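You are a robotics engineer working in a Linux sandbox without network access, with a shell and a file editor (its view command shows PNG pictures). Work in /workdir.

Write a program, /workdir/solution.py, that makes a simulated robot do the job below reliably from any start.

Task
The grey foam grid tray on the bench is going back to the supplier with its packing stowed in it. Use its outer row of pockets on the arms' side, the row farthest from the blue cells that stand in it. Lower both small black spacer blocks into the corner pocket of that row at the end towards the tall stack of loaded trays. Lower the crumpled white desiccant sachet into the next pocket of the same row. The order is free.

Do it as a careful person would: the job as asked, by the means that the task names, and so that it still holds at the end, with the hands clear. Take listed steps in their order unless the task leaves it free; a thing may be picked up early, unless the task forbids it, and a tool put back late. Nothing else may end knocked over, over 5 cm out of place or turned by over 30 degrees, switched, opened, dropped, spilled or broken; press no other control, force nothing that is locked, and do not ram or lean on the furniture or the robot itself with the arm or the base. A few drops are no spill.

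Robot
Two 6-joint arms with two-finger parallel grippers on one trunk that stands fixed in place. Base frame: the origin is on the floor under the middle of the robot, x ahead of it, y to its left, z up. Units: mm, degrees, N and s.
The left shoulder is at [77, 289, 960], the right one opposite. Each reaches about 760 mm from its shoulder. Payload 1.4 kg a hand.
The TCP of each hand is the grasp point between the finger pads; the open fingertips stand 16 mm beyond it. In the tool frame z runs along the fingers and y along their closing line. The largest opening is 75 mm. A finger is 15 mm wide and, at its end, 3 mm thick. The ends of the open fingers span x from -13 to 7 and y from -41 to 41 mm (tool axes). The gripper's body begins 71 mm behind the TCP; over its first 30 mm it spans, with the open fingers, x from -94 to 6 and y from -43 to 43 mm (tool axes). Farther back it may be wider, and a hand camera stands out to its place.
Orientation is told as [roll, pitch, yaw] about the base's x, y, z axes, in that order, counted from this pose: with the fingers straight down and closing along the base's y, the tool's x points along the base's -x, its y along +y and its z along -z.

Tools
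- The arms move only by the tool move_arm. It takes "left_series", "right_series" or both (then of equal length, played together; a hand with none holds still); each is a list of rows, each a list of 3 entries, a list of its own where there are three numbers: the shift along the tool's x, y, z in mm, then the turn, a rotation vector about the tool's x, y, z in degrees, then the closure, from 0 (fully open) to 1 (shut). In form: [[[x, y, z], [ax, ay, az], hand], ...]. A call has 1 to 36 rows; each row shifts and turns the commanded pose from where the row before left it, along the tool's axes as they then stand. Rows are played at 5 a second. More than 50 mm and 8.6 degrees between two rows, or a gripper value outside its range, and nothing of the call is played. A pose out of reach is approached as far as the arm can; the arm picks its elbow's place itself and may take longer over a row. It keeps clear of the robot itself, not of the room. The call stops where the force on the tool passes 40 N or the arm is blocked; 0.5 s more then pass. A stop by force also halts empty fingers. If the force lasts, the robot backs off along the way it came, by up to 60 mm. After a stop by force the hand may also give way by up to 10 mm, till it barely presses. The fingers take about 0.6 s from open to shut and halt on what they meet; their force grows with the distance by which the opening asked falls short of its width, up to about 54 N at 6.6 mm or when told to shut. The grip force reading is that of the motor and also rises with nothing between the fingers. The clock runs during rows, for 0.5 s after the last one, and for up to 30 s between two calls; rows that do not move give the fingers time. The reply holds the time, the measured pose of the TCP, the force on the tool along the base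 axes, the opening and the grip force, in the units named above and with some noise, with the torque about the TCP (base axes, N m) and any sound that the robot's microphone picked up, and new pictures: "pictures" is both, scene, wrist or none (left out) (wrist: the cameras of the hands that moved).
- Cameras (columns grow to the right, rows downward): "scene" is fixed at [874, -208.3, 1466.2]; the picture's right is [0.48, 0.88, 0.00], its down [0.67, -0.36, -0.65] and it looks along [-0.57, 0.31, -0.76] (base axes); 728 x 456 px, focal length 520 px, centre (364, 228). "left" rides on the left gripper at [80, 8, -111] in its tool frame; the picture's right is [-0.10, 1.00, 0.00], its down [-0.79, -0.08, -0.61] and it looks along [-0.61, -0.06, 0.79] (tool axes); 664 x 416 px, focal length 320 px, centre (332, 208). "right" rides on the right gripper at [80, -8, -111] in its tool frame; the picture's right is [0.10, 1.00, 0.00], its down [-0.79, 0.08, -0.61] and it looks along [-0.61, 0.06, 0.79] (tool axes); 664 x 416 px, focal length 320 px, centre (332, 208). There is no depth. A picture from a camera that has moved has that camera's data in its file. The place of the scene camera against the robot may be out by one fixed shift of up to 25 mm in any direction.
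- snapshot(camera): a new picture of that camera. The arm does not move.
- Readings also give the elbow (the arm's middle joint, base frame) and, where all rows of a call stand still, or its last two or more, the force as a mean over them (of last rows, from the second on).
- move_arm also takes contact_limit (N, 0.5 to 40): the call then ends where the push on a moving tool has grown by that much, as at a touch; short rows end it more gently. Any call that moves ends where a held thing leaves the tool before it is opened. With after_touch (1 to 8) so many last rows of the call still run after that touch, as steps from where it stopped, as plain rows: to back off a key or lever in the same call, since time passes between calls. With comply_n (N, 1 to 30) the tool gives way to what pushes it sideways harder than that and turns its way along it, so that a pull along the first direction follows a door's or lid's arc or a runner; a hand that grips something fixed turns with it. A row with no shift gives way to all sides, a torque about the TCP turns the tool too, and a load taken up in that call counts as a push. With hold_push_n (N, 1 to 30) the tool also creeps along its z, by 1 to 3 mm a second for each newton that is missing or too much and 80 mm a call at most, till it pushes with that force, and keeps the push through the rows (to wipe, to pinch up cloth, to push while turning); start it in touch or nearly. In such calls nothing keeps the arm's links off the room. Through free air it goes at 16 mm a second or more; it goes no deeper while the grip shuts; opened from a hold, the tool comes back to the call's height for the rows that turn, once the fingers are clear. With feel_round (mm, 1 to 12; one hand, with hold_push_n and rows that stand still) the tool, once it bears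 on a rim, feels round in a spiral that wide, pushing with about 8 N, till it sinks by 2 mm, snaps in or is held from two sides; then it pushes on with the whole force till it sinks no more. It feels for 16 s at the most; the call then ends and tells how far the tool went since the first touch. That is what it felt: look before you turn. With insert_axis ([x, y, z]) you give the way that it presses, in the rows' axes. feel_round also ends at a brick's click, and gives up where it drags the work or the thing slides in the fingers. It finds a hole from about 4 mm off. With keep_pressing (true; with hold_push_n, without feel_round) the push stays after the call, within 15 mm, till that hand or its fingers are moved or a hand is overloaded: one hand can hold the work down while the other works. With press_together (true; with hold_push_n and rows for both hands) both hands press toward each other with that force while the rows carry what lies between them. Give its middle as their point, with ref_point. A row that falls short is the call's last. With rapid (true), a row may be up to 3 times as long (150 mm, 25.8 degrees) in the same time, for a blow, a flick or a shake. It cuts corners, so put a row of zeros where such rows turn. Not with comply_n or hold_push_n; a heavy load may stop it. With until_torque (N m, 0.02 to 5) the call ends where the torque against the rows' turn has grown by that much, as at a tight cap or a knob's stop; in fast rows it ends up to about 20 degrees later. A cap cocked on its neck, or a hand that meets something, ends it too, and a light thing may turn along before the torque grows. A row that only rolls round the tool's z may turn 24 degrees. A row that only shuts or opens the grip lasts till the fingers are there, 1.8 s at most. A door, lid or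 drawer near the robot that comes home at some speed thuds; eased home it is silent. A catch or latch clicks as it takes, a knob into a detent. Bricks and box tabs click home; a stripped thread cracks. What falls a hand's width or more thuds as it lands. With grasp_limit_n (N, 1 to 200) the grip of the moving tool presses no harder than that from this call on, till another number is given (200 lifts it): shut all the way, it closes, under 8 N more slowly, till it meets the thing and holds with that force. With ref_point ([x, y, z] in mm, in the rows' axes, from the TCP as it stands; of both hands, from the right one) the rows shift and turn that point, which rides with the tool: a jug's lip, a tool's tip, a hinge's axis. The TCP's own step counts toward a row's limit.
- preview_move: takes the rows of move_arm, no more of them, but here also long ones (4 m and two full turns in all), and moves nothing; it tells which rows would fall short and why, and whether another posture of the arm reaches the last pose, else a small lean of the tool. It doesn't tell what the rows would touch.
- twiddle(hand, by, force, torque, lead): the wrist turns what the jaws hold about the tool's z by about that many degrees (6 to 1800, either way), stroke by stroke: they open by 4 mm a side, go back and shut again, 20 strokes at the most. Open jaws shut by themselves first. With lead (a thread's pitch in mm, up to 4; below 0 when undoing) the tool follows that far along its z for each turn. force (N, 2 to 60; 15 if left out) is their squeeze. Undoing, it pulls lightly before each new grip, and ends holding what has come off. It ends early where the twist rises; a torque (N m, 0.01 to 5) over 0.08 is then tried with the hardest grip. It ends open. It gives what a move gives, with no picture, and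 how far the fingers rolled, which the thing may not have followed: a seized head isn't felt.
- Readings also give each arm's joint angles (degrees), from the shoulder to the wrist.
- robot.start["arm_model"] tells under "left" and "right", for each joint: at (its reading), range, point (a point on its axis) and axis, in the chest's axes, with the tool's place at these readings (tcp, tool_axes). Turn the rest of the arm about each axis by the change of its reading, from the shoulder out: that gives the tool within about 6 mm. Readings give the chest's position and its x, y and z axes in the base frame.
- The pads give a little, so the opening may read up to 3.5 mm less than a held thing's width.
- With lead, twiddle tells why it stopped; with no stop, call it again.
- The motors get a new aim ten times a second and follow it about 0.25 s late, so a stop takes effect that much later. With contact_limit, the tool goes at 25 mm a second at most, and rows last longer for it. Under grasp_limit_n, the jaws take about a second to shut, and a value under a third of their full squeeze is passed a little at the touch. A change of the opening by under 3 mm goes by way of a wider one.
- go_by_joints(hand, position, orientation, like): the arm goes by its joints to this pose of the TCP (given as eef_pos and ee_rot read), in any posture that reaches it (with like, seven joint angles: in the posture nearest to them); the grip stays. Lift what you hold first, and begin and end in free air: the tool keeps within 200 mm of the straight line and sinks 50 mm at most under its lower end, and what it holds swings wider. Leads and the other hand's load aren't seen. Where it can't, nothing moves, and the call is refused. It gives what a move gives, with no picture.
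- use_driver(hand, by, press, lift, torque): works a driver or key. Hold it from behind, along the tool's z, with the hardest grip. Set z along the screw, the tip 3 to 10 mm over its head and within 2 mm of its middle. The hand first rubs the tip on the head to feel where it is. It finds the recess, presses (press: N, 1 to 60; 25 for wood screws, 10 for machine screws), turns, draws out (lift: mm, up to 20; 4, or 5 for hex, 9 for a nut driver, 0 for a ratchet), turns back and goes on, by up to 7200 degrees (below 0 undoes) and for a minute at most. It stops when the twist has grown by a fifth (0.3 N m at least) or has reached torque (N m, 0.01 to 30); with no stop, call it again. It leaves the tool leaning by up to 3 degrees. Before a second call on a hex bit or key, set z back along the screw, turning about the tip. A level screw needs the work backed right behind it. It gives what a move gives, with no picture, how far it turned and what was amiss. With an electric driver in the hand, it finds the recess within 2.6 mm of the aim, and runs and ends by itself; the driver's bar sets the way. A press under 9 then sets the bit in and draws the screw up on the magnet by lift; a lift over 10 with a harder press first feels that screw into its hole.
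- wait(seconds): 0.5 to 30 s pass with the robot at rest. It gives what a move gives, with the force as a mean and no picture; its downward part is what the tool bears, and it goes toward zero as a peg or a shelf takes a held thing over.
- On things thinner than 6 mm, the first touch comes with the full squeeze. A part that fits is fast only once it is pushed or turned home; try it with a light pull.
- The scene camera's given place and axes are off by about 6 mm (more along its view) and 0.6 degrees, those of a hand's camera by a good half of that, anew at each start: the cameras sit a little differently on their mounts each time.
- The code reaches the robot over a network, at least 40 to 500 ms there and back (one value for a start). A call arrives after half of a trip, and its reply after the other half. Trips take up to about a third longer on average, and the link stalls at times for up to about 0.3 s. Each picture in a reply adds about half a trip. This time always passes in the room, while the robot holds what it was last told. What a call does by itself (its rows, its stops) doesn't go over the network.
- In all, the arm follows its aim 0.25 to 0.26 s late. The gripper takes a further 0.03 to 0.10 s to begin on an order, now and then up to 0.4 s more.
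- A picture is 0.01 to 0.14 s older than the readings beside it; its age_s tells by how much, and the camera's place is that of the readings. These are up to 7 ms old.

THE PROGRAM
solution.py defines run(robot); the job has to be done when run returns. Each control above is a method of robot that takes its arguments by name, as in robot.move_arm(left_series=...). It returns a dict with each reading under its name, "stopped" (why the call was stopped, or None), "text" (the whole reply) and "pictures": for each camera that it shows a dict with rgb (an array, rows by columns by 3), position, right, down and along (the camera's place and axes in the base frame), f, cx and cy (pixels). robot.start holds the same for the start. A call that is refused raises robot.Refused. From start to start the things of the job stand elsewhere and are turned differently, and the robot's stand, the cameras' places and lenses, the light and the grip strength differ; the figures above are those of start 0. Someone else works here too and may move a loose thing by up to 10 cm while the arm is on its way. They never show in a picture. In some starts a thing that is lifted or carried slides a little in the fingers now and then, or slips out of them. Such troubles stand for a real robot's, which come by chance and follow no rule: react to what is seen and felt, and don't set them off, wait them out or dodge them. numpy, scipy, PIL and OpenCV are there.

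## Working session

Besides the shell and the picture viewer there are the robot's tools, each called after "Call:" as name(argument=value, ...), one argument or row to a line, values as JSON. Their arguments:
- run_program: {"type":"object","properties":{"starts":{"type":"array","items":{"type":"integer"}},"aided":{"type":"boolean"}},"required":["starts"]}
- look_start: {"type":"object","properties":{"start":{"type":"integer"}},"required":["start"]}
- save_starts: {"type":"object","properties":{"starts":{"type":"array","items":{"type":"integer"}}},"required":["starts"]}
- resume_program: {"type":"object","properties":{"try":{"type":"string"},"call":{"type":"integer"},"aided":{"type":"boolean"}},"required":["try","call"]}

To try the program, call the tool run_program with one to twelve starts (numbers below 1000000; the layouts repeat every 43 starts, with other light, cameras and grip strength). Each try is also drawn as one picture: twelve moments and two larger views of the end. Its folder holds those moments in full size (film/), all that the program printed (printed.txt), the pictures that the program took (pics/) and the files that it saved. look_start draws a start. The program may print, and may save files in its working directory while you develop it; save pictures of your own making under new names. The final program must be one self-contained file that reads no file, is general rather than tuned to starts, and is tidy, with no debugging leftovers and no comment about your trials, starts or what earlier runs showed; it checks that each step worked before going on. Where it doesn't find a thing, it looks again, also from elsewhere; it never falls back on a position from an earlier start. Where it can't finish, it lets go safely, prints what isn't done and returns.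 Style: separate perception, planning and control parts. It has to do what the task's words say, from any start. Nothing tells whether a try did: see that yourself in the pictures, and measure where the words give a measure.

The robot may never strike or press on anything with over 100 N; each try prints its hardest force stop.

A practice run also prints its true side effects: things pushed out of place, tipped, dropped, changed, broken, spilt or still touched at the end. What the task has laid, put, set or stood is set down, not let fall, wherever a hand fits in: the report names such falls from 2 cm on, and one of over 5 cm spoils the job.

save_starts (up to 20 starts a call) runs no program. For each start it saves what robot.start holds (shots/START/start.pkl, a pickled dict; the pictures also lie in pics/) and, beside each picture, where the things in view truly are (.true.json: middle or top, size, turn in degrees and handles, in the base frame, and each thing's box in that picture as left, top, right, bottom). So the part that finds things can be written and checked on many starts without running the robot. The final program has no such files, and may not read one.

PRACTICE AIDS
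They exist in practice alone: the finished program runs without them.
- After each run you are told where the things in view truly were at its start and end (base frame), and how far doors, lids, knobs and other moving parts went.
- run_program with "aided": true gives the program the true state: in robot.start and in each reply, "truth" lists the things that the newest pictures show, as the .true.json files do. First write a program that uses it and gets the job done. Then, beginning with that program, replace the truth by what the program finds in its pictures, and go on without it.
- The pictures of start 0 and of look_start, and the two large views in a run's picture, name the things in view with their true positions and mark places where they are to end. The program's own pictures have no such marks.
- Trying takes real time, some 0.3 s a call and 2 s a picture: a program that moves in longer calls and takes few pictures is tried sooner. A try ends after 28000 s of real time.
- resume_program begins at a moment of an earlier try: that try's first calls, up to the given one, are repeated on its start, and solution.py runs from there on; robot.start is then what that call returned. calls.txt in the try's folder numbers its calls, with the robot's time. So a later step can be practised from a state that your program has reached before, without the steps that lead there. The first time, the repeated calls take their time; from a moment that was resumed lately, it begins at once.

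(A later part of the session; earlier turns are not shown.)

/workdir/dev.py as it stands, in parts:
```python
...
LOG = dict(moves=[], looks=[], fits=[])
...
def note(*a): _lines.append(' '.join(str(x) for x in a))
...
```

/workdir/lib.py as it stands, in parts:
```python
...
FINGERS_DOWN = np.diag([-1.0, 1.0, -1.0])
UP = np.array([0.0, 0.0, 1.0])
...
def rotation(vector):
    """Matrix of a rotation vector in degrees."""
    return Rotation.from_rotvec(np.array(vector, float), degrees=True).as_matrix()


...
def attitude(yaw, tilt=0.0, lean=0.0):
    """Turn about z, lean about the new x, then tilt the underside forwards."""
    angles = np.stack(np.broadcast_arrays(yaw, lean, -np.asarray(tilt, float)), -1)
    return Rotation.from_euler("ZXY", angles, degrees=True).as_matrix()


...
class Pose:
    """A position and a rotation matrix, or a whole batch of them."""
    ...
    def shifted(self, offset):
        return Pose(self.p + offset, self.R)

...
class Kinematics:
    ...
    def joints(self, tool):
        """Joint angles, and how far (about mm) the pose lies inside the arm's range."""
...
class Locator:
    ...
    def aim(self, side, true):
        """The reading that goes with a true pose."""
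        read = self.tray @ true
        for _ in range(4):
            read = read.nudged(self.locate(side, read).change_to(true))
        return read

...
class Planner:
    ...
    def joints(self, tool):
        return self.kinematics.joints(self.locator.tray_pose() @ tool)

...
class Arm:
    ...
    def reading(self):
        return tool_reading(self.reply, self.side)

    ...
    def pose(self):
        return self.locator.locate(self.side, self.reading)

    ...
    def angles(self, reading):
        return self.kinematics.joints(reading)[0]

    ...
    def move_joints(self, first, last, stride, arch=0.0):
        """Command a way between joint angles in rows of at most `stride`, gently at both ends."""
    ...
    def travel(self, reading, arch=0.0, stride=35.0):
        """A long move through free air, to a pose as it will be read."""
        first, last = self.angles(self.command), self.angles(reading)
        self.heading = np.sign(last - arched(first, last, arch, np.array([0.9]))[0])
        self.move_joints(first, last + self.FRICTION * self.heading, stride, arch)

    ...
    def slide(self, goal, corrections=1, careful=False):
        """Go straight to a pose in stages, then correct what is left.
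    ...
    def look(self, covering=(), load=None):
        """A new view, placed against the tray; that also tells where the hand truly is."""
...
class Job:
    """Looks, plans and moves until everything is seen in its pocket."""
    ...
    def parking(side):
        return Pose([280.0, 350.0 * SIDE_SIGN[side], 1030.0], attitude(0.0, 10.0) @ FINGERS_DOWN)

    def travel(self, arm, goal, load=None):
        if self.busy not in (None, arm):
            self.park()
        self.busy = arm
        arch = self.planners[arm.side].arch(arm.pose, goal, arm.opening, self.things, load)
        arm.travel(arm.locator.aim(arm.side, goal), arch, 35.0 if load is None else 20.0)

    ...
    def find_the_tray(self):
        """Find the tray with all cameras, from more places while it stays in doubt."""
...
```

Call:
run_program(
  starts=[13,2,3,4,5,7],
)

```text
start 13: the program ran to its end; ended at 877 s after 383 calls; force stops 0; side effects: spacer on the floor; spacer on the floor; spacer was dropped, not set down; spacer was dropped, not set down; picture: runs/011_start13/film.png
truly, at the start (base frame, mm): spacer block middle [515.0, -133.0, 713.0], turned 47.0 degrees; front row eighth pocket top [618.0, 13.0, 744.0], turned -90.0 degrees; spacer block middle [705.0, -128.0, 713.0], turned 61.0 degrees; desiccant sachet middle [777.0, -53.0, 827.0], turned -90.0 degrees; front row seventh pocket top [618.0, 138.0, 744.0], turned -90.0 degrees
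truly, at the end (base frame, mm): spacer block middle [500.0, -319.0, 13.0], turned -43.0 degrees; front row eighth pocket top [618.0, 13.0, 744.0], turned -90.0 degrees; spacer block middle [1210.0, -350.0, 13.0], turned 64.0 degrees; desiccant sachet middle [618.0, 137.0, 792.0], turned -96.0 degrees
Setback: the fingers did not get round the spacer block
Setback: the hand is held up
Setback: the hand has met something
Setback: the fingers did not get round the spacer block
Setback: the spacer block is not where it was
Setback: the grip on the spacer block was not sound
Setback: the grip on the spacer block was not sound
Setback: the grip on the spacer block was not sound
Setback: the grip on the spacer block was not sound
Not stowed: 2 of 2 spacer block
cpu 99 looks 93

start 2: the program ran to its end; ended at 216 s after 112 calls; force stops 0; side effects: none; picture: runs/011_start2/film.png
truly, at the start (base frame, mm): spacer block middle [523.0, -108.0, 713.0], turned 85.0 degrees; front row eighth pocket top [516.0, 13.0, 744.0], turned -90.0 degrees; spacer block middle [628.0, -123.0, 713.0], turned -101.0 degrees; desiccant sachet middle [675.0, -53.0, 827.0], turned -90.0 degrees; front row seventh pocket top [516.0, 138.0, 744.0], turned -90.0 degrees
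truly, at the end (base frame, mm): spacer block middle [476.0, 18.0, 757.0], turned 89.0 degrees; front row eighth pocket top [516.0, 13.0, 744.0], turned -90.0 degrees; spacer block middle [557.0, 15.0, 757.0], turned -88.0 degrees; desiccant sachet middle [506.0, 142.0, 792.0], turned -87.0 degrees; front row seventh pocket top [516.0, 138.0, 744.0], turned -90.0 degrees
All stowed.
cpu 9 looks 15

start 3: the program ran to its end; ended at 387 s after 240 calls; force stops 0; side effects: none; picture: runs/011_start3/film.png
truly, at the start (base frame, mm): spacer block middle [452.0, -130.0, 713.0], turned -125.0 degrees; front row eighth pocket top [578.0, 13.0, 744.0], turned -90.0 degrees; spacer block middle [601.0, -128.0, 713.0], turned 50.0 degrees; desiccant sachet middle [737.0, -53.0, 827.0], turned -90.0 degrees; front row seventh pocket top [578.0, 138.0, 744.0], turned -90.0 degrees
truly, at the end (base frame, mm): spacer block middle [622.0, 12.0, 757.0], turned -94.0 degrees; front row eighth pocket top [578.0, 13.0, 744.0], turned -90.0 degrees; spacer block middle [542.0, 20.0, 757.0], turned 85.0 degrees; desiccant sachet middle [564.0, 141.0, 792.0], turned -89.0 degrees; front row seventh pocket top [578.0, 138.0, 744.0], turned -90.0 degrees
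Setback: the fingers did not get round the spacer block
Setback: the fingers did not get round the spacer block
Setback: the fingers did not get round the spacer block
Setback: the fingers did not get round the spacer block
Setback: the fingers did not get round the spacer block
All stowed.
cpu 21 looks 24

start 4: the program ran to its end; ended at 196 s after 120 calls; force stops 0; side effects: none; picture: runs/011_start4/film.png
truly, at the start (base frame, mm): spacer block middle [342.0, -137.0, 713.0], turned -122.0 degrees; front row eighth pocket top [433.0, 114.0, 744.0], turned -90.0 degrees; spacer block middle [501.0, -64.0, 713.0], turned -132.0 degrees; desiccant sachet middle [592.0, 48.0, 827.0], turned -90.0 degrees; front row seventh pocket top [433.0, 239.0, 744.0], turned -90.0 degrees
truly, at the end (base frame, mm): spacer block middle [474.0, 115.0, 757.0], turned -90.0 degrees; front row eighth pocket top [433.0, 114.0, 744.0], turned -90.0 degrees; spacer block middle [395.0, 120.0, 757.0], turned -91.0 degrees; desiccant sachet middle [427.0, 243.0, 792.0], turned -90.0 degrees; front row seventh pocket top [433.0, 239.0, 744.0], turned -90.0 degrees
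All stowed.
cpu 10 looks 16

start 5: the program ran to its end; ended at 150 s after 83 calls; force stops 0; side effects: none; picture: runs/011_start5/film.png
truly, at the start (base frame, mm): spacer block middle [556.0, -132.0, 713.0], turned 129.0 degrees; front row eighth pocket top [592.0, 13.0, 744.0], turned -90.0 degrees; spacer block middle [649.0, -140.0, 713.0], turned -90.0 degrees; desiccant sachet middle [751.0, -53.0, 827.0], turned -90.0 degrees; front row seventh pocket top [592.0, 138.0, 744.0], turned -90.0 degrees
truly, at the end (base frame, mm): spacer block middle [640.0, 28.0, 757.0], turned 95.0 degrees; front row eighth pocket top [592.0, 13.0, 744.0], turned -90.0 degrees; spacer block middle [556.0, 16.0, 757.0], turned -88.0 degrees; desiccant sachet middle [751.0, -53.0, 827.0], turned -90.0 degrees; front row seventh pocket top [592.0, 138.0, 744.0], turned -90.0 degrees
Setback: the desiccant sachet is not where it was
Not stowed: 1 of 1 desiccant sachet
cpu 11 looks 11

start 7: the program ran to its end; ended at 285 s after 179 calls; force stops 0; side effects: none; picture: runs/011_start7/film.png
truly, at the start (base frame, mm): spacer block middle [354.0, -141.0, 713.0], turned 99.0 degrees; front row eighth pocket top [508.0, 13.0, 744.0], turned -90.0 degrees; spacer block middle [572.0, -132.0, 713.0], turned 111.0 degrees; desiccant sachet middle [667.0, -53.0, 827.0], turned -90.0 degrees; front row seventh pocket top [508.0, 138.0, 744.0], turned -90.0 degrees
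truly, at the end (base frame, mm): spacer block middle [354.0, -141.0, 713.0], turned 99.0 degrees; front row eighth pocket top [508.0, 13.0, 744.0], turned -90.0 degrees; spacer block middle [572.0, -132.0, 713.0], turned 111.0 degrees; desiccant sachet middle [494.0, 144.0, 792.0], turned -91.0 degrees
Setback: left hand out of reach, approached as far as the arm can
Setback: left hand out of reach, approached as far as the arm can
Setback: left hand out of reach, approached as far as the arm can
Setback: left hand out of reach, approached as far as the arm can
Setback: left hand out of reach, approached as far as the arm can
Setback: left hand out of reach, approached as far as the arm can
Setback: left hand out of reach, approached as far as the arm can
Setback: left hand out of reach, approached as far as the arm can
Setback: left hand out of reach, approached as far as the arm can
Setback: left hand out of reach, approached as far as the arm can
Setback: left hand out of reach, approached as far as the arm can
Setback: left hand out of reach, approached as far as the arm can
Setback: left hand out of reach, approached as far as the arm can
Setback: left hand out of reach, approached as far as the arm can
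Setback: left hand out of reach, approached as far as the arm can
Not stowed: 2 of 2 spacer block
cpu 36 looks 22
```

```bash
cd /workdir && grep -v "fix\|look " runs/011_start13/log.txt | cut -c1-190 | sed -n 18,110p
```

```text
   place [-12.5 125.1  -5.4] [ 0.4 -1.2  0.2]
   travel r to [-39.9 124.7  90.5] arch (2,) miss [-1.4 -0.2 -8.6] op 19.2 t 53.3
   in hand [0. 0. 0. 0. 0. 0.] q 0.00
   place [-12.6 125.   -5.6] [ 0.4 -1.   0.1]
   slide r to [-38.4 124.8  92.9] miss [ 0.1 -0.3 -0.1  0.2  0.1  0. ] lag [ -0.3  -1.5 -15.5] F [ 6.2  6.6 -2. ] op 19.2 t 55.9
   slide r to [-37.7 124.8  10.9] miss [ 2.2  1.1  3.   1.6 -1.  -0.3] lag [ 3.8  3.2 12.7] F [-2.4 -0.9  1.8] op 18.9 t 67.8
   open 57.0 57.0
   slide r to [-38.4 124.8  92.9] miss [-0.5 -0.4 -0.4  0.   0.   0. ] lag [  0.1  -1.  -13.7] F [-2.9 -5.8 -1.8] op 57.0 t 75.6
   travel r to [-340.8 -362.9  227.4] arch (0,) miss [0.1 2.1 0.8] op 57.0 t 81.0
   travel l to [-82.  127.5 147. ] arch (0,) miss [-0.2 -0.9  1.7] op 74.9 t 84.5
   refind desicc [-10.1 126.4  -6.5] yaw -0 up 1.0 half [25.  47.5] q 0.53 moved [0. 0. 0.]
PLAN ('left', 'spacer [-105.1 -148.1  -84.2] yaw -43 up 1.0 half [17.5 13.5] q 0.00', 23.2) [-29.   8.  49.  16.   8.   6.  15.  21.  34.  -5.   7. -12. -12.  16.] 1.5s
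   travel l to [-213.2 -112.2   43.6] arch (0,) miss [-2.1 -0.5 -1.4] op 74.9 t 90.1
   refind spacer [-113.  -149.5  -82.9] yaw -43 up 1.0 half [17.5 13.5] q 0.97 moved [-7.9 -1.4  1.2]
   slide l to [-209.4 -101.    45. ] miss [ 1.   0.8  0.8 -0.2  0.   0.3] lag [-2.   0.1 -5.5] F [ 2.4 -5.3 -0.4] op 50.9 t 93.0
   slide l to [-162.2 -122.   -37.5] miss [ 0.8 -1.2 -0.6 -0.1 -0.1 -0.1] lag [-1.7 -0.6  3.3] F [-4.   3.5  2.3] op 50.9 t 106.1
   close spacer [-114.3 -147.8  -86.6] yaw -43 up 1.0 half [17.5 13.5] q 0.90 moved [-1.4  1.8 -3.7]
   slide l to [-156.3 -123.5  -53.9] miss [-1.3 -1.2 -0.4 -0.4  0.2 -0.2] lag [-4.7 -2.5  5.2] F [-2.8  1.8  4. ] op 50.9 t 110.4
   slide l to [-141.8 -130.   -79.3] miss [-2.8 -2.6  8.3  0.8 -0.7  0.7] lag [-13.  -18.5  37.5] F [-19.9   6.7  17.3] op 50.6 t 117.9
Setback: the fingers did not get round the spacer block
Setback: the hand is held up
   slide l to [-209.4 -101.    45. ] miss [ 0.4 -0.2  0.  -0.1 -0.3  0.1] lag [ 1.  -0.6 -5.6] F [ 5.5 -6.3 -2.4] op 50.9 t 127.3
PLAN ('left', 'spacer [-113.  -149.5  -82.9] yaw -43 up 1.0 half [17.5 13.5] q 0.00', 16.2) [-32.   9.  44.  11.   8.   8.   7.   7.  35.  -5.   7.  -9. -13.  15.] 1.4s
   travel l to [-226.3  -95.5   38.9] arch (0,) miss [-1.5  1.4 -6.1] op 74.9 t 131.5
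   refind spacer [-109.3 -152.8  -82.5] yaw -46 up 1.0 half [17.5 13.5] q 0.96 moved [ 3.7 -3.3  0.5]
   slide l to [-258.4  -72.7   45. ] miss [ 1.  -0.3  0.6 -0.1 -0.2  0.1] lag [ 0.2 -0.4 -4.9] F [ 2.5 -4.1 -0.7] op 53.1 t 136.0
   slide l to [-165.9 -120.6  -45.3] miss [-0.2 -0.1  0.9  0.1  0.2  0.2] lag [-0.8 -1.2  5.7] F [-3.4  4.2  1.4] op 53.1 t 151.6
   close spacer [-109.7 -151.2  -86.1] yaw -45 up 1.0 half [17.5 13.5] q 0.93 moved [-0.4  1.6 -3.6]
   slide l to [-156.3 -124.2  -58.8] miss [ 0.2 -0.9  0.9 -0.1  0.2 -0.2] lag [-1.6 -1.   5.4] F [-4.7  3.9  2.1] op 53.1 t 154.3
Setback: the hand has met something
   slide l to [-258.4  -72.7   45. ] miss [ 0.2 -0.3  0.3 -0.1 -0.3 -0.2] lag [ 1.9 -1.1 -3.1] F [ 3.6 -5.8 -2.3] op 53.1 t 168.4
PLAN ('left', 'spacer [-109.3 -152.8  -82.5] yaw -46 up 1.0 half [17.5 13.5] q 0.00', 18.0) [-34.   8.  51.  14.   9.   8.   7.  10.  37.  -1.   5. -14. -10.  12.] 1.4s
   travel l to [-251.9  -86.7   42. ] arch (0,) miss [-2.2  1.5 -3.1] op 74.9 t 171.5
   refind spacer [-110.1 -153.   -82.8] yaw -46 up 1.0 half [17.5 13.5] q 0.97 moved [-0.9 -0.2 -0.3]
   slide l to [-246.5  -88.2   45. ] miss [ 0.4 -0.8  0.8 -0.  -0.1 -0. ] lag [-2.   0.1  2.4] F [-4.   5.   0.7] op 57.9 t 174.5
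   slide l to [-167.4 -123.9  -42.5] miss [-0.3 -2.   1.1 -0.2 -0.1 -0.3] lag [1.  0.4 5.7] F [-1.8  2.6  1.5] op 57.9 t 189.9
   close spacer [-111.2 -154.8  -86.6] yaw -46 up 1.0 half [17.5 13.5] q 0.91 moved [-1.1 -1.8 -3.8]
   slide l to [-158.9 -130.   -57. ] miss [-0.1 -2.5  1.4 -0.  -0.  -0.2] lag [ 1.1 -0.   5.6] F [-1.5  1.6 -0.9] op 57.9 t 194.3
   slide l to [-139.6 -138.7  -78.2] miss [  1.4 -14.3  -1.   -3.2  -0.3  -2.3] lag [ -7.7 -18.5  18.8] F [-10.3   2.2   8.5] op 57.6 t 201.7
Setback: the fingers did not get round the spacer block
      SOUND [('heard', 'thud')]
   slide l to [-246.5  -88.2   45. ] miss [ 1.  -1.1  1.1 -0.4 -0.1 -0. ] lag [ 1.6 -1.7 -4.8] F [ 4.4 -6.5 -2.3] op 57.9 t 213.8
PLAN ('left', 'spacer [-110.1 -153.   -82.8] yaw -46 up 1.0 half [17.5 13.5] q 0.00', 17.7) [-30.   8.  47.  14.   7.   7.   6.   7.  35.  -4.   8. -11. -13.  13.] 1.4s
   travel l to [-229.9  -94.2   42.9] arch (0,) miss [-0.7 -0.6 -2. ] op 74.9 t 217.5
   refind NONE spacer [-110.1 -153.   -82.8] yaw -46 up 1.0 half [17.5 13.5] q 0.97 moved None
Setback: the spacer block is not where it was
   travel l to [-343.7  342.1  233.1] arch (0,) miss [-3.6 -1.8  1.5] op 74.9 t 222.7
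   travel r to [-197.7 -156.4  188.2] arch (0,) miss [-2.3 -0.  -2.1] op 74.9 t 225.8
   found ['spacer [217.5 -22.5  13.8] yaw -73 up 1.0 half [17.5 13.5] q 0.60'] 1.6s
   travel r to [-147.4 -195.2  163.1] arch (0,) miss [-0.1 -1.1 -1.1] op 74.9 t 229.9
   found ['spacer [107.7 199.6  13.6] yaw 47 up 1.0 half [17.5 13.5] q 0.51'] 1.6s
   travel r to [-338.8 -365.2  228.2] arch (0,) miss [2.3 0.  1.2] op 74.9 t 235.2
   found ['spacer [ 72.2 237.1  13.7] yaw 7 up 1.0 half [17.5 13.5] q 0.58'] 2.3s
   travel r to [ -93.5 -104.7  207.9] arch (0,) miss [ 0.4 -0.  -1.9] op 74.9 t 241.6
   found ['spacer [216.8 -21.4  14.4] yaw -79 up 1.0 half [17.5 13.5] q 0.62'] 1.6s
   travel r to [   3.6 -102.5   66.4] arch (0,) miss [-43.6 -16.1 -82.2] op 74.9 t 246.4
   refind NONE spacer [216.8 -21.4  14.4] yaw -79 up 1.0 half [17.5 13.5] q 0.62 moved None
   travel r to [-339.9 -363.8  229. ] arch (0,) miss [0.9 1.1 2.3] op 74.9 t 251.5
   travel l to [-155.4   86.7  202.7] arch (0,) miss [-1.9 -2.6 -2.1] op 74.9 t 254.9
   found ['spacer [214.2  19.7  13.9] yaw -83 up 1.0 half [17.5 13.5] q 0.59'] 1.5s
   travel l to [-341.   342.1  234. ] arch (0,) miss [-1.4 -2.3  3.1] op 74.9 t 260.4
   travel r to [ -37.7 -192.2  142.9] arch (0,) miss [3.  2.3 3.4] op 74.9 t 264.0
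   found ['spacer [322.1 187.7  13.9] yaw 28 up 1.0 half [17.5 13.5] q 0.52'] 1.6s
   travel r to [-122.  -170.1   72.4] arch (0,) miss [-0.3  0.7 -3.2] op 74.9 t 268.6
   found ['spacer [-62.4 -19.8  14. ] yaw 28 up 1.0 half [17.5 13.5] q 0.38'] 1.1s
   travel r to [-339.4 -368.2  229.5] arch (0,) miss [ 1.1 -1.8  3.1] op 74.9 t 273.8
   travel l to [-23.4  95.  147.7] arch (0,) miss [-1.2 -0.4 -2.1] op 74.9 t 277.8
   found ['spacer [ 103.9 -344.5  -84.2] yaw 6 up 1.0 half [17.5 13.5] q 0.68'] 1.7s
   travel l to [-341.4  343.3  231.2] arch (0,) miss [-1.6 -0.7  0.6] op 74.9 t 284.1
   travel r to [   1.5 -343.9   57.9] arch (0,) miss [-2.5  1.4  0. ] op 74.9 t 287.8
   refind NONE spacer [ 103.9 -344.5  -84.2] yaw 6 up 1.0 half [17.5 13.5] q 0.68 moved None
   travel r to [-340.1 -366.7  228.3] arch (0,) miss [ 0.3 -0.5  1.7] op 74.9 t 292.2
   travel l to [-103.2  204.3  166.2] arch (0,) miss [ 0.2  0.7 -1.6] op 74.9 t 295.4
   found ['spacer [ 178.9 -354.8  -85.1] yaw -4 up 1.0 half [17.5 13.5] q 0.64'] 1.4s
   travel l to [-343.4  340.3  230.8] arch (0,) miss [-2.1 -1.7  0.1] op 74.9 t 300.6
   travel r to [  44.2 -356.6   65.5] arch (0,) miss [-1.  -0.2  1.8] op 74.9 t 304.6
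   refind NONE spacer [ 178.9 -354.8  -85.1] yaw -4 up 1.0 half [17.5 13.5] q 0.64 moved None
   travel r to [-115.  -292.4  141.4] arch (0,) miss [ 0.3  1.  -0.9] op 74.9 t 307.9
   found ['spacer [  10.6 -239.4  -81. ] yaw 16 up 1.0 half [13.5 17.5] q 0.65'] 1.7s
   travel r to [ -63.4 -239.3   75.9] arch (0,) miss [-0.3  0.9 -0.4] op 74.9 t 312.4
   refind NONE spacer [  10.6 -239.4  -81. ] yaw 16 up 1.0 half [13.5 17.5] q 0.65 moved None
PLAN ('right', 'spacer [  84.1 -143.2  -84.4] yaw -30 up 1.0 half [17.5 13.5] q 0.00', 61.7) [-34.  11.  43.  33.   6.  12.  -6.   7.  24.   1.  -8.   5.  12.   0.] 0.5s
   travel r to [ -85.5 -166.9   44.7] arch (0,) miss [-0.9  0.7 -0.2] op 74.9 t 316.2
   refind spacer [  81.7 -143.1  -85.5] yaw -29 up 1.0 half [17.5 13.5] q 0.99 moved [-2.4  0.1 -1.1]
   slide r to [ -64.7 -166.9   45. ] miss [-0.3 -0.6 -1.  -0.1 -0.1  0.2] lag [-0.9 -0.2  2.2] F [-2.4  0.2  0. ] op 74.9 t 320.4
   slide r to [  17.2 -152.   -42.2] miss [-0.4  0.7 -1.  -0.2  0.2  0.1] lag [ 1.1 -0.1  5.1] F [-7.3 -3.3  2.4] op 74.9 t 335.6
   close spacer [  80.7 -142.2  -86.3] yaw -29 up 1.0 half [17.5 13.5] q 0.96 moved [-1.   1.  -0.8]
   slide r to [  26.4 -149.2  -53.9] miss [ 0.7 -0.4  0.3 -0.1 -0.1  0. ] lag [ 1.9 -0.4  5.5] F [-7.6 -1.9  2.1] op 74.9 t 338.4
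   slide r to [  46.8 -145.5  -75.6] miss [-0.3 -0.9 -0.3  0.2  0.1 -0. ] lag [1.3 0.2 5.4] F [-4.  -1.3  1.2] op 74.9 t 343.8
   shut 0.0 22.9
   open 75.0 74.9
Setback: the grip on the spacer block was not sound
   slide r to [ -64.7 -166.9   45. ] miss [-0.4  0.9  0.6 -0.1 -0.1 -0.1] lag [ 2.   0.7 -3.7] F [ 4.6  0.6 -0.5] op 74.9 t 359.9
```

View /workdir/runs/011_start13/film.png

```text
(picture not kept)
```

```bash
cd /workdir && echo S5; grep -v "slide" runs/011_start5/log.txt | cut -c1-170 | sed -n 5,50p; echo S7; grep -v "look " runs/011_start7/log.txt | cut -c1-190 | sed -n 30,52p; echo S3;  grep  "PLAN\|Setback\|close\|shut" -B1 runs/011_start3/log.txt | grep -v "^--\|look" | cut -c1-190 | sed -n 5,50p
```

```text
S5
   fix r True [ 5.7 -2.5 -2.1 -0.4 -1.7 -0.8]
   fix l True [-2.5 -4.   0.7 -1.7 -2.   3.2]
   fix r True [ 2.8  1.6 -4.  -0.3  0.2  0.1]
   travel r to [-173.2 -198.3  195.4] arch (0,) miss [-0.3  0.7 -2.6] op 74.9 t 13.0
   fix r True [ 3.3  1.6 -0.9  0.1 -0.6  0.1]
   look 0 right
   found ['desicc [159.  -66.5  28.5] yaw 0 up 1.0 half [25.  47.5] q 0.94'] 0.0s
   found ['spacer [  53.7 -155.9  -84.1] yaw -1 up 1.0 half [17.5 13.5] q 0.96', 'spacer [ -38.5 -148.2  -84.1] yaw 39 up 1.0 half [17.5 13.5] q 0.96'] 1.5s
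PLAN ('right', 'desicc [159.  -66.5  28.5] yaw 0 up 1.0 half [25.  47.5] q 0.00', 27.6) [-16.  15.  68.  19. -18.  12.  20.  40. -12.  -1.   0.   2.  -1.  -3.] 0.4s
   travel r to [ 69.  -72.2 103.7] arch (0,) miss [-0.8 -0.7 -0. ] op 74.9 t 19.5
   fix r True [ 5.7  2.4  8.9 -0.2 -0.6 -0. ]
   look 1 right
   refind desicc [177.  -72.5  25. ] yaw 90 up 0.0 half [25.  47.5] q 0.62 moved [18.  -6.  -3.5]
Setback: the desiccant sachet is not where it was
PLAN ('right', 'spacer [ -38.5 -148.2  -84.1] yaw 39 up 1.0 half [17.5 13.5] q 0.00', 9.0) [-28.  10.  49.  -0.  -0.  11.   3.  -3.  37.   4.  -0. -12.   8.  12.] 1.1s
   travel r to [-153.1 -242.7   47. ] arch (0,) miss [ 0.8 -0.5  2. ] op 74.9 t 24.0
   fix r False [0. 0. 0. 0. 0. 0.]
   look 2 right
   refind spacer [ -46.6 -156.7  -86.1] yaw 40 up 1.0 half [17.5 13.5] q 0.88 moved [-8.1 -8.5 -2. ]
   fix r False [0. 0. 0. 0. 0. 0.]
   look 3 right
   close spacer [ -44.6 -152.4  -87.1] yaw 40 up 1.0 half [17.5 13.5] q 0.87 moved [ 2.1  4.2 -0.9]
   shut 34.2 28.3
   place [ 37.    4.4 -32.4] [ 7.2 10.4  1.9]
   travel r to [-7.8 -0.2 65.3] arch (2,) miss [-3.4 -2.1 -6.4] op 34.2 t 61.8
   fix r True [-1.7 -1.4 -4.3 -0.4  0.7  0.2]
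   look 4 right
   in hand [0. 0. 0. 0. 0. 0.] q 0.00
   place [ 37.2   4.9 -32.4] [ 7.1 10.4  2.3]
   open 42.0 42.1
   travel r to [-57.6 -12.8  91.5] arch (0,) miss [-1.6 -0.2 -3.8] op 74.9 t 86.0
   fix r True [ 0.7 -3.2 -0.   0.   0.  -0. ]
   look 5 right
   refind spacer [ 41.3   9.2 -40.5] yaw 0 up 1.0 half [17.5 13.5] q 0.61 moved [-1.7  0.3 -0. ]
PLAN ('right', 'spacer [  53.7 -155.9  -84.1] yaw -1 up 1.0 half [17.5 13.5] q 0.00', 2.6) [-10.  12.  39.  -0.  -0.  10.   1.   1. -40.   1.   1.  -7.   0.   3.] 0.9s
   travel r to [ -48.5 -153.5   44.1] arch (0,) miss [-0.3  0.6 -0.9] op 74.9 t 89.7
   fix r True [-0.3  1.2 -3.  -0.   0.1 -0. ]
   look 6 right
   refind spacer [  49.6 -155.4  -83.7] yaw -0 up 1.0 half [17.5 13.5] q 1.00 moved [-4.1  0.5  0.4]
   fix r True [ 0.2  0.1 -2.6  0.  -0.   0. ]
   look 7 right
   close spacer [  48.1 -154.   -87.4] yaw -0 up 1.0 half [17.5 13.5] q 1.00 moved [-1.4  1.4 -3.7]
   shut 34.2 29.0
   place [-40.1   0.  -36.6] [0.1 6.4 0.5]
   travel r to [-57.8  -1.1  58.6] arch (2,) miss [-1.8 -1.  -5.8] op 34.2 t 124.7
   fix r True [ 4.7 -0.7 -2.2 -0.1 -0.2 -0.2]
S7
   place [-12.4 125.1  -4.7] [ 0.6 -1.9  0.5]
   travel r to [-20.4 124.5  91.6] arch (2,) miss [-0.3 -0.4 -6.4] op 29.5 t 49.9
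   fix r True [ 1.8 -0.4 -4.1 -0.3  0.1  0.3]
   in hand [0. 0. 0. 0. 0. 0.] q 0.00
   place [-12.4 125.1  -4.7] [ 0.5 -2.   0.5]
   slide r to [-19.5 124.9  92. ] miss [-0.6 -0.5  0.9  0.  -0.2  0. ] lag [ -0.2  -1.9 -11.5] F [ 7.5 10.3  0.2] op 29.5 t 51.5
   slide r to [-19.  124.9  10. ] miss [ 0.2  0.3 -1.2 -0.  -0.1  0.2] lag [0.4 1.  5.1] F [0.6 0.8 0.7] op 29.5 t 61.1
   open 57.0 57.5
   slide r to [-19.5 124.9  92. ] miss [-0.4 -0.1  3.7  0.3  0.1 -0.4] lag [ -0.4  -0.9 -10.1] F [-1.9 -4.4 -1.7] op 57.5 t 68.5
   travel r to [-228.7 -358.4  231.1] arch (0,) miss [2.  1.7 2.3] op 57.5 t 73.3
   travel l to [-47.1 124.9 132.3] arch (0,) miss [-1.9 -1.3 -0.9] op 75.0 t 76.1
   fix l True [ 1.6  2.5 -4.1 -0.2  0.2 -0.1]
   refind desicc [-12.2 125.4  -6.5] yaw 1 up 1.0 half [25.  47.5] q 0.38 moved [0. 0. 0.]
PLAN ('left', 'spacer [-153.5 -156.   -84.3] yaw 8 up 1.0 half [17.5 13.5] q 0.00', 1.5) [-6. 12. 32. -1. -0. 11. -3.  3. 38. -1. -1. -5. -0.  6.] 1.4s
   travel l to [-243.2 -169.5   45.4] arch (0,) miss [-1.  -1.2  0.3] op 75.0 t 80.9
   fix l True [ 2.4  2.2 -1.4  0.6 -0.6 -0.1]
   refind spacer [-153.8 -159.5  -82.2] yaw 9 up 1.0 half [17.5 13.5] q 0.93 moved [-0.3 -3.5  2.2]
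   slide l to [-233.5 -170.4   45. ] miss [ 0.1  3.8 -5.9  0.9 -0.   0.1] lag [-2.6  0.1  0.4] F [-1.2  3.9  0.2] op 57.0 t 84.2
      STOP left hand out of reach, approached as far as the arm can F [-0.9, -0.1, 1.4] op 57.0 at [-219.8 -168.3   23.8]
Setback: left hand out of reach, approached as far as the arm can
   slide l to [-233.5 -170.4   45. ] miss [ 0.3 -2.1  3.3 -0.4  0.   0.4] lag [  3.    5.3 -16.2] F [ 1.1 -2.5 -1.6] op 57.0 t 90.0
PLAN ('left', 'spacer [-153.8 -159.5  -82.2] yaw 9 up 1.0 half [17.5 13.5] q 0.00', 1.5) [-6. 12. 33. -1. -0. 11.  0.  2. 38. -0. -1. -5.  0.  5.] 1.4s
   travel l to [-233.5 -167.9   36.2] arch (0,) miss [ 3.3  3.4 -8.6] op 75.0 t 93.2
S3
   shut 27.2 13.1
   refind desicc [-13.2 124.9  -6.5] yaw 1 up 1.0 half [25.  47.5] q 0.67 moved [0. 0. 0.]
PLAN ('left', 'spacer [-128.9 -144.7  -83.8] yaw -35 up 1.0 half [17.5 13.5] q 0.00', 6.0) [-18.  11.  44.   1.   3.   8.   0.   7.  37.   1.   2.  -9.  -1.  12.] 1.3s
   close spacer [-135.8 -136.2  -86.6] yaw -35 up 1.0 half [17.5 13.5] q 0.88 moved [-0.1  2.2 -2.9]
   slide l to [-156.  -123.6  -77.7] miss [ 0.3 -3.1  5.3 -0.3 -0.9  0.1] lag [ -2.5 -10.1  23.5] F [-9.6  2.7  8.7] op 49.8 t 103.3
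Setback: the fingers did not get round the spacer block
   slide l to [-275.7  -52.9   45. ] miss [-0.5  0.6 -0.  -0.2 -0.1  0.2] lag [ 0.6 -0.4 -2.8] F [ 2.  -3.2 -1.4] op 50.0 t 114.5
PLAN ('left', 'spacer [-135.7 -138.4  -83.7] yaw -36 up 1.0 half [17.5 13.5] q 0.00', 6.6) [-22.   9.  47.   4.   3.   8.  -4.   6.  38.  -3.  -3. -11.  -3.  11.] 1.3s
   close spacer [-136.4 -137.4  -86.4] yaw -35 up 1.0 half [17.5 13.5] q 0.88 moved [ 1.8  0.4 -2.2]
   slide l to [-155.4 -125.3  -76.9] miss [ 1.1 -4.4  6.4 -0.3 -1.2  0.3] lag [-5.3 -9.6 23.9] F [-13.8   8.8  12.7] op 49.8 t 142.9
Setback: the fingers did not get round the spacer block
   slide l to [-271.1  -54.2   45. ] miss [-1.   1.1 -0.1 -0.1  0.1  0.1] lag [ 1.4 -0.8 -1.4] F [ 0.2 -0.7 -0.3] op 50.0 t 154.0
PLAN ('left', 'spacer [-138.2 -137.8  -84.2] yaw -36 up 1.0 half [17.5 13.5] q 0.00', 6.2) [-23.  10.  46.   3.   1.   6.   5.   6.  38.  -1.  -0. -10.  -2.  10.] 1.1s
   close spacer [-136.5 -138.   -85.6] yaw -35 up 1.0 half [17.5 13.5] q 0.91 moved [-0.  -0.7 -1.9]
   slide l to [-156.1 -125.4  -76.3] miss [ 1.5 -4.   5.6 -0.3 -1.4  0.2] lag [ 1.  -9.5 25.2] F [-8.2  2.1 10. ] op 48.0 t 182.0
Setback: the fingers did not get round the spacer block
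   slide l to [-255.4  -62.2   45. ] miss [-1.4  0.3 -0.2  0.1  0.2  0.2] lag [ 1.4 -0.  -3.2] F [ 0.9 -2.3 -1.5] op 48.0 t 191.6
PLAN ('left', 'spacer [-136.5 -137.2  -83.7] yaw -36 up 1.0 half [17.5 13.5] q 0.00', 6.4) [-22.   9.  47.   3.   3.   7.  -4.  -1.  38.  -2.  -1. -11.  -3.  11.] 1.3s
   close spacer [-136.9 -137.7  -85.9] yaw -35 up 1.0 half [17.5 13.5] q 0.90 moved [ 2.5 -0.4 -2.2]
   slide l to [-154.9 -126.1  -76.3] miss [-0.4 -2.4  5.6  0.1 -0.7  0.2] lag [-5.8 -4.9 22.3] F [-12.7   5.8  12.1] op 49.0 t 217.5
Setback: the fingers did not get round the spacer block
   slide l to [-260.1  -60.7   45. ] miss [-0.   1.3  0.3  0.1  0.1  0.2] lag [-1.  -0.7 -1.4] F [ 2.5 -2.5 -1. ] op 49.0 t 227.0
PLAN ('left', 'spacer [-139.4 -137.3  -83.7] yaw -35 up 1.0 half [17.5 13.5] q 0.00', 5.9) [-22.  10.  46.   2.   1.   7.  -1.   5.  38.  -2.  -2. -10.  -2.  10.] 1.1s
   close spacer [-137.1 -137.4  -86.2] yaw -35 up 1.0 half [17.5 13.5] q 0.92 moved [ 2.5 -0.5 -2.5]
   slide l to [-155.2 -125.8  -76.5] miss [ 0.1 -2.7  5.9  0.1 -0.6  0.4] lag [-6.6 -4.3 23.4] F [-12.    6.8  12.9] op 48.8 t 254.7
Setback: the fingers did not get round the spacer block
   slide l to [-268.8  -55.4   45. ] miss [-0.9 -0.   0.7 -0.1  0.  -0.1] lag [ 0.5 -1.  -1.4] F [ 2.  -4.1 -0.9] op 49.0 t 264.9
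PLAN ('left', 'spacer [-139.6 -136.8  -83.6] yaw -35 up 1.0 half [17.5 13.5] q 0.00', 6.2) [-23.   9.  46.   1.   2.   8.  11.   1.  38.  -0.   1. -10.  -2.  11.] 1.1s
   close spacer [-137.8 -137.7  -85.4] yaw -35 up 1.0 half [17.5 13.5] q 0.88 moved [-0.8 -0.4 -2.4]
   slide l to [-157.  -126.1  -76.2] miss [-0.6 -2.3  4.2  0.  -0.4  0.1] lag [-2.1 -7.3 21.4] F [-5.2  0.7  8.5] op 50.0 t 288.6
   shut 34.8 27.9
   refind spacer [ 41.2  -1.2 -40.4] yaw -5 up 1.0 half [17.5 13.5] q 0.82 moved [4.9 1.4 0.1]
PLAN ('right', 'spacer [  20.  -143.   -84.6] yaw -40 up 1.0 half [17.5 13.5] q 0.00', 7.8) [ -2.  13.  14.   9.   9.   7.  -1.   7. -41.   5.  -0.  10.   7.   6.] 0.6s
   close spacer [  19.9 -141.7  -85.8] yaw -40 up 1.0 half [17.5 13.5] q 0.94 moved [-0.8  0.1 -0.7]
   slide r to [  14.  -140.3  -73.2] miss [-1.1  0.3  0.2 -0.1  0.   0.1] lag [1.2 2.7 5.1] F [ 1.9  0.1 -0.3] op 53.2 t 347.9
   shut 37.0 28.7
   refind spacer [-39.3   6.8 -40.4] yaw -5 up 1.0 half [17.5 13.5] q 0.57 moved [0.1 1.4 0.1]
PLAN None  0.0s
```

```bash
cd /workdir && export OMP_NUM_THREADS=1 && grep -n "fix\|look \|refind\|close" runs/011_start3/log.txt | cut -c1-130 | sed -n 1,32p; python lv.py 011_start3 1 5 6 011_start5 1 2 3 011_start13 5 6 011_start7 4
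```

```text
5:   fix r True [ 2.4  4.  -0.3  1.4  1.1  3.4]
6:   fix l True [ 4.1 -0.2 -2.8 -1.7  0.3  2.8]
7:   fix r True [ 5.6 -8.9  5.6 -1.4 -0.1  1. ]
9:   fix r True [ 2.5  3.1 -1.7 -0.2 -0.2 -0. ]
10:   look 0 right
15:   fix r True [-0.8 -1.6 -4.8 -0.4  0.9 -0.1]
16:   look 1 right
17:   refind desicc [159.  -66.5  28.5] yaw 0 up 1.0 half [25.  47.5] q 0.77 moved [0. 0. 0.]
20:   fix r True [-0.8  1.7  2.1  0.  -0.1  0.1]
21:   look 2 right
22:   close desicc [159.  -66.5  28.5] yaw 0 up 1.0 half [25.  47.5] q 0.77 moved [0. 0. 0.]
29:   fix r True [ 2.3  0.4 -4.3 -0.2  0.3  0.6]
30:   look 3 right
39:   fix l True [ 2.6 -0.8 -2.6 -0.4  0.3  0.1]
40:   look 4 left
41:   refind desicc [-13.2 124.9  -6.5] yaw 1 up 1.0 half [25.  47.5] q 0.67 moved [0. 0. 0.]
44:   fix l True [-5.3  2.8 -2.5  0.7  0.3 -0.5]
45:   look 5 left
46:   refind spacer [-135.7 -138.4  -83.7] yaw -36 up 1.0 half [17.5 13.5] q 0.96 moved [-6.9  6.3  0.1]
49:   fix l False [0. 0. 0. 0. 0. 0.]
50:   look 6 left
51:   close spacer [-135.8 -136.2  -86.6] yaw -35 up 1.0 half [17.5 13.5] q 0.88 moved [-0.1  2.2 -2.9]
58:   fix l True [-0.5 -1.   0.2 -0.1 -0.2 -0.1]
59:   look 7 left
60:   refind spacer [-138.2 -137.8  -84.2] yaw -36 up 1.0 half [17.5 13.5] q 0.93 moved [-2.5  0.7 -0.5]
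63:   fix l False [0. 0. 0. 0. 0. 0.]
64:   look 8 left
65:   close spacer [-136.4 -137.4  -86.4] yaw -35 up 1.0 half [17.5 13.5] q 0.88 moved [ 1.8  0.4 -2.2]
72:   fix l True [-0.5 -0.6  0.3 -0.  -0.1 -0.2]
73:   look 9 left
74:   refind spacer [-136.5 -137.2  -83.7] yaw -36 up 1.0 half [17.5 13.5] q 0.96 moved [1.7 0.5 0.6]
77:   fix l False [0. 0. 0. 0. 0. 0.]
```

View /workdir/v/a.png

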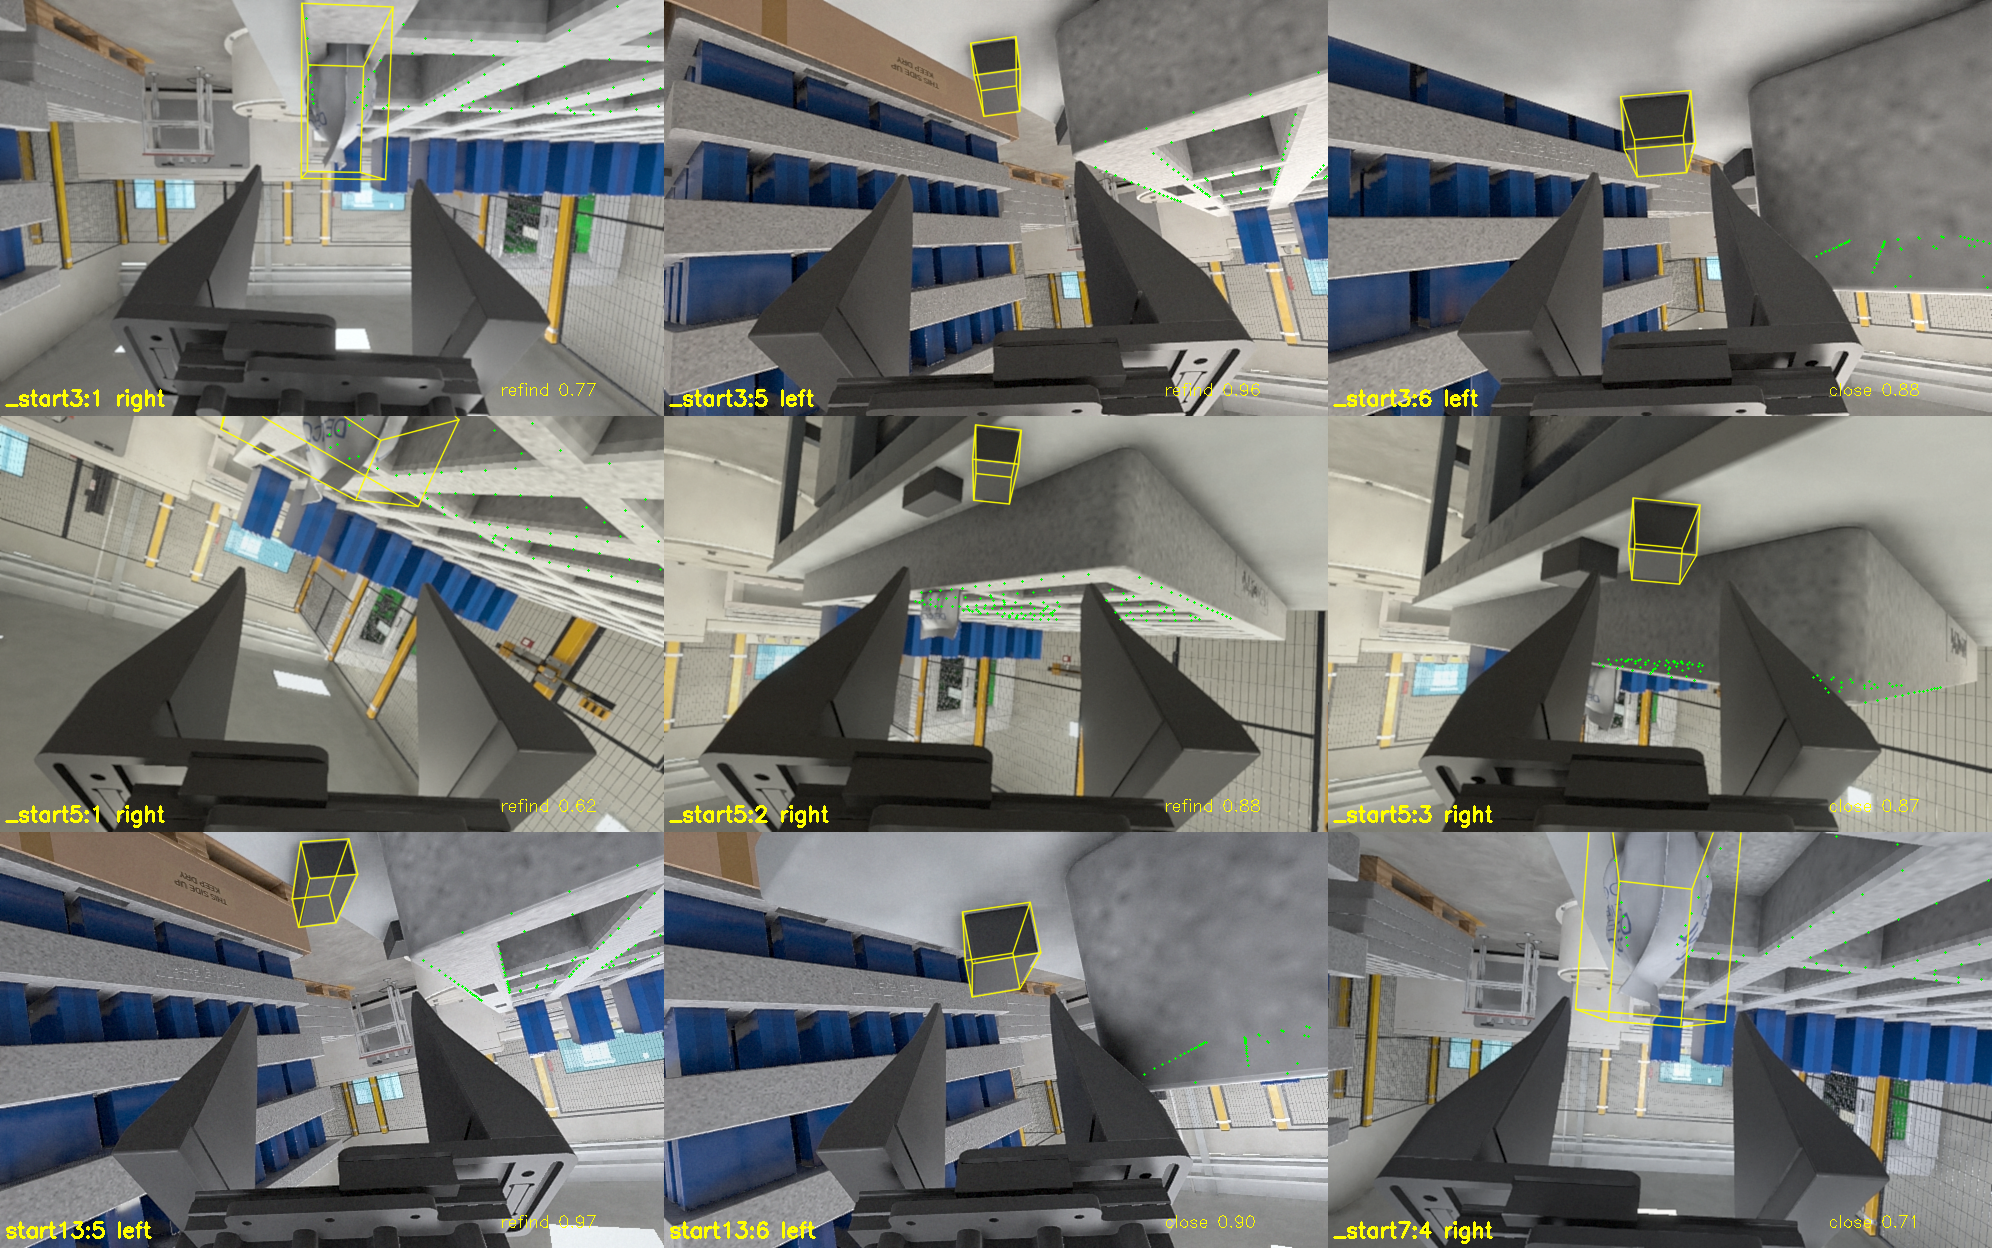

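```bash
cd /workdir && cat > x3.py <<'E'

def run(robot):
    job = Job(robot); job.find_the_tray(); arm = job.arms['right']
    shots = []
    for p, (yaw, tilt, lean) in (((560,-200,1230),(15,110,0)), ((560,-200,1230),(15,125,0)), ((520,-120,1230),(70,100,0)), ((520,-330,1230),(-50,100,0))):
        for roll in (-100, -60, 60, 100):
            P = Pose(p, attitude(yaw, tilt, lean) @ FINGERS_DOWN @ rotation([0,0,roll]))
            if arm.kinematics.joints(P)[1] < 3: note('skip', p, roll); continue
            try: arm.travel(P)
            except Setback as e: note('stop', e); continue
            shots.append((robot.snapshot(camera='scene')['pictures']['scene'], arm.reading.p, arm.reading.R))
    _pickle.dump(shots, open('shots.pkl', 'wb'))
    arm.travel(job.parking('right'))
    def probe(name, start, direction, n):
        job.travel(arm, start.shifted(130*UP)); arm.look()
        arm.closure = 1 - 42/75
        arm.slide(start.shifted(70*UP)); arm.look(); arm.slide(start, careful=True)
        d = np.array(direction, float); base = arm.command; cmd0 = arm.angles(arm.command); r0 = arm.angles(arm.locator.aim('right', arm.pose)); p0 = arm.pose
        for k in range(1, n):
            tgt = cmd0 + arm.angles(arm.locator.aim('right', p0.shifted(3.0*k*d))) - r0
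            arm.move_joints(arm.angles(arm.command), tgt, 6)
            cam = arm.pose @ arm.mount
            note(name, k, 'tcp', arm.pose.p, 'cam', cam.p, 'lag', arm.reading.p - arm.command.p, 'F', arm.reply['right_ft_force'])
            if (arm.command.p - arm.reading.p) @ d > 17: break
        note('cam axes', np.round(cam.R, 2).tolist())
        arm.slide(start); arm.slide(start.shifted(90*UP))
    for name, start, d, n in (('down', Pose([22, 0, 10], attitude(0, 48) @ FINGERS_DOWN), (0,0,-1), 17),
                           ('fwd', Pose([-35, 0, -28], attitude(0, 48) @ FINGERS_DOWN), (1,0,0), 18)):
        try: probe(name, start, d, n)
        except Setback as e: note('failed', e); arm.slide(arm.pose.shifted(90*UP))
    _pickle.dump(LOG, open('log.pkl', 'wb')); open('log.txt', 'w').write('\n'.join(_lines) + '\n')
E
cat lib.py dev.py x3.py > solution.py
```

```text
(no output)
```

Call:
run_program(
  starts=[0],
  aided=true,
)

```text
start 0: the program ran to its end; ended at 183 s after 101 calls; force stops 0; side effects: none; picture: runs/012_start0/film.png
truly, at the start (base frame, mm): spacer block middle [437.0, -132.0, 713.0], turned -174.0 degrees; front row eighth pocket top [483.0, 35.0, 744.0], turned -90.0 degrees; spacer block middle [543.0, -148.0, 713.0], turned -160.0 degrees; desiccant sachet middle [642.0, -31.0, 827.0], turned -90.0 degrees; front row seventh pocket top [483.0, 160.0, 744.0], turned -90.0 degrees
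truly, at the end (base frame, mm): spacer block middle [437.0, -132.0, 713.0], turned -174.0 degrees; front row eighth pocket top [483.0, 35.0, 744.0], turned -90.0 degrees; spacer block middle [543.0, -148.0, 713.0], turned -160.0 degrees; desiccant sachet middle [642.0, -31.0, 827.0], turned -90.0 degrees; front row seventh pocket top [483.0, 160.0, 744.0], turned -90.0 degrees
```

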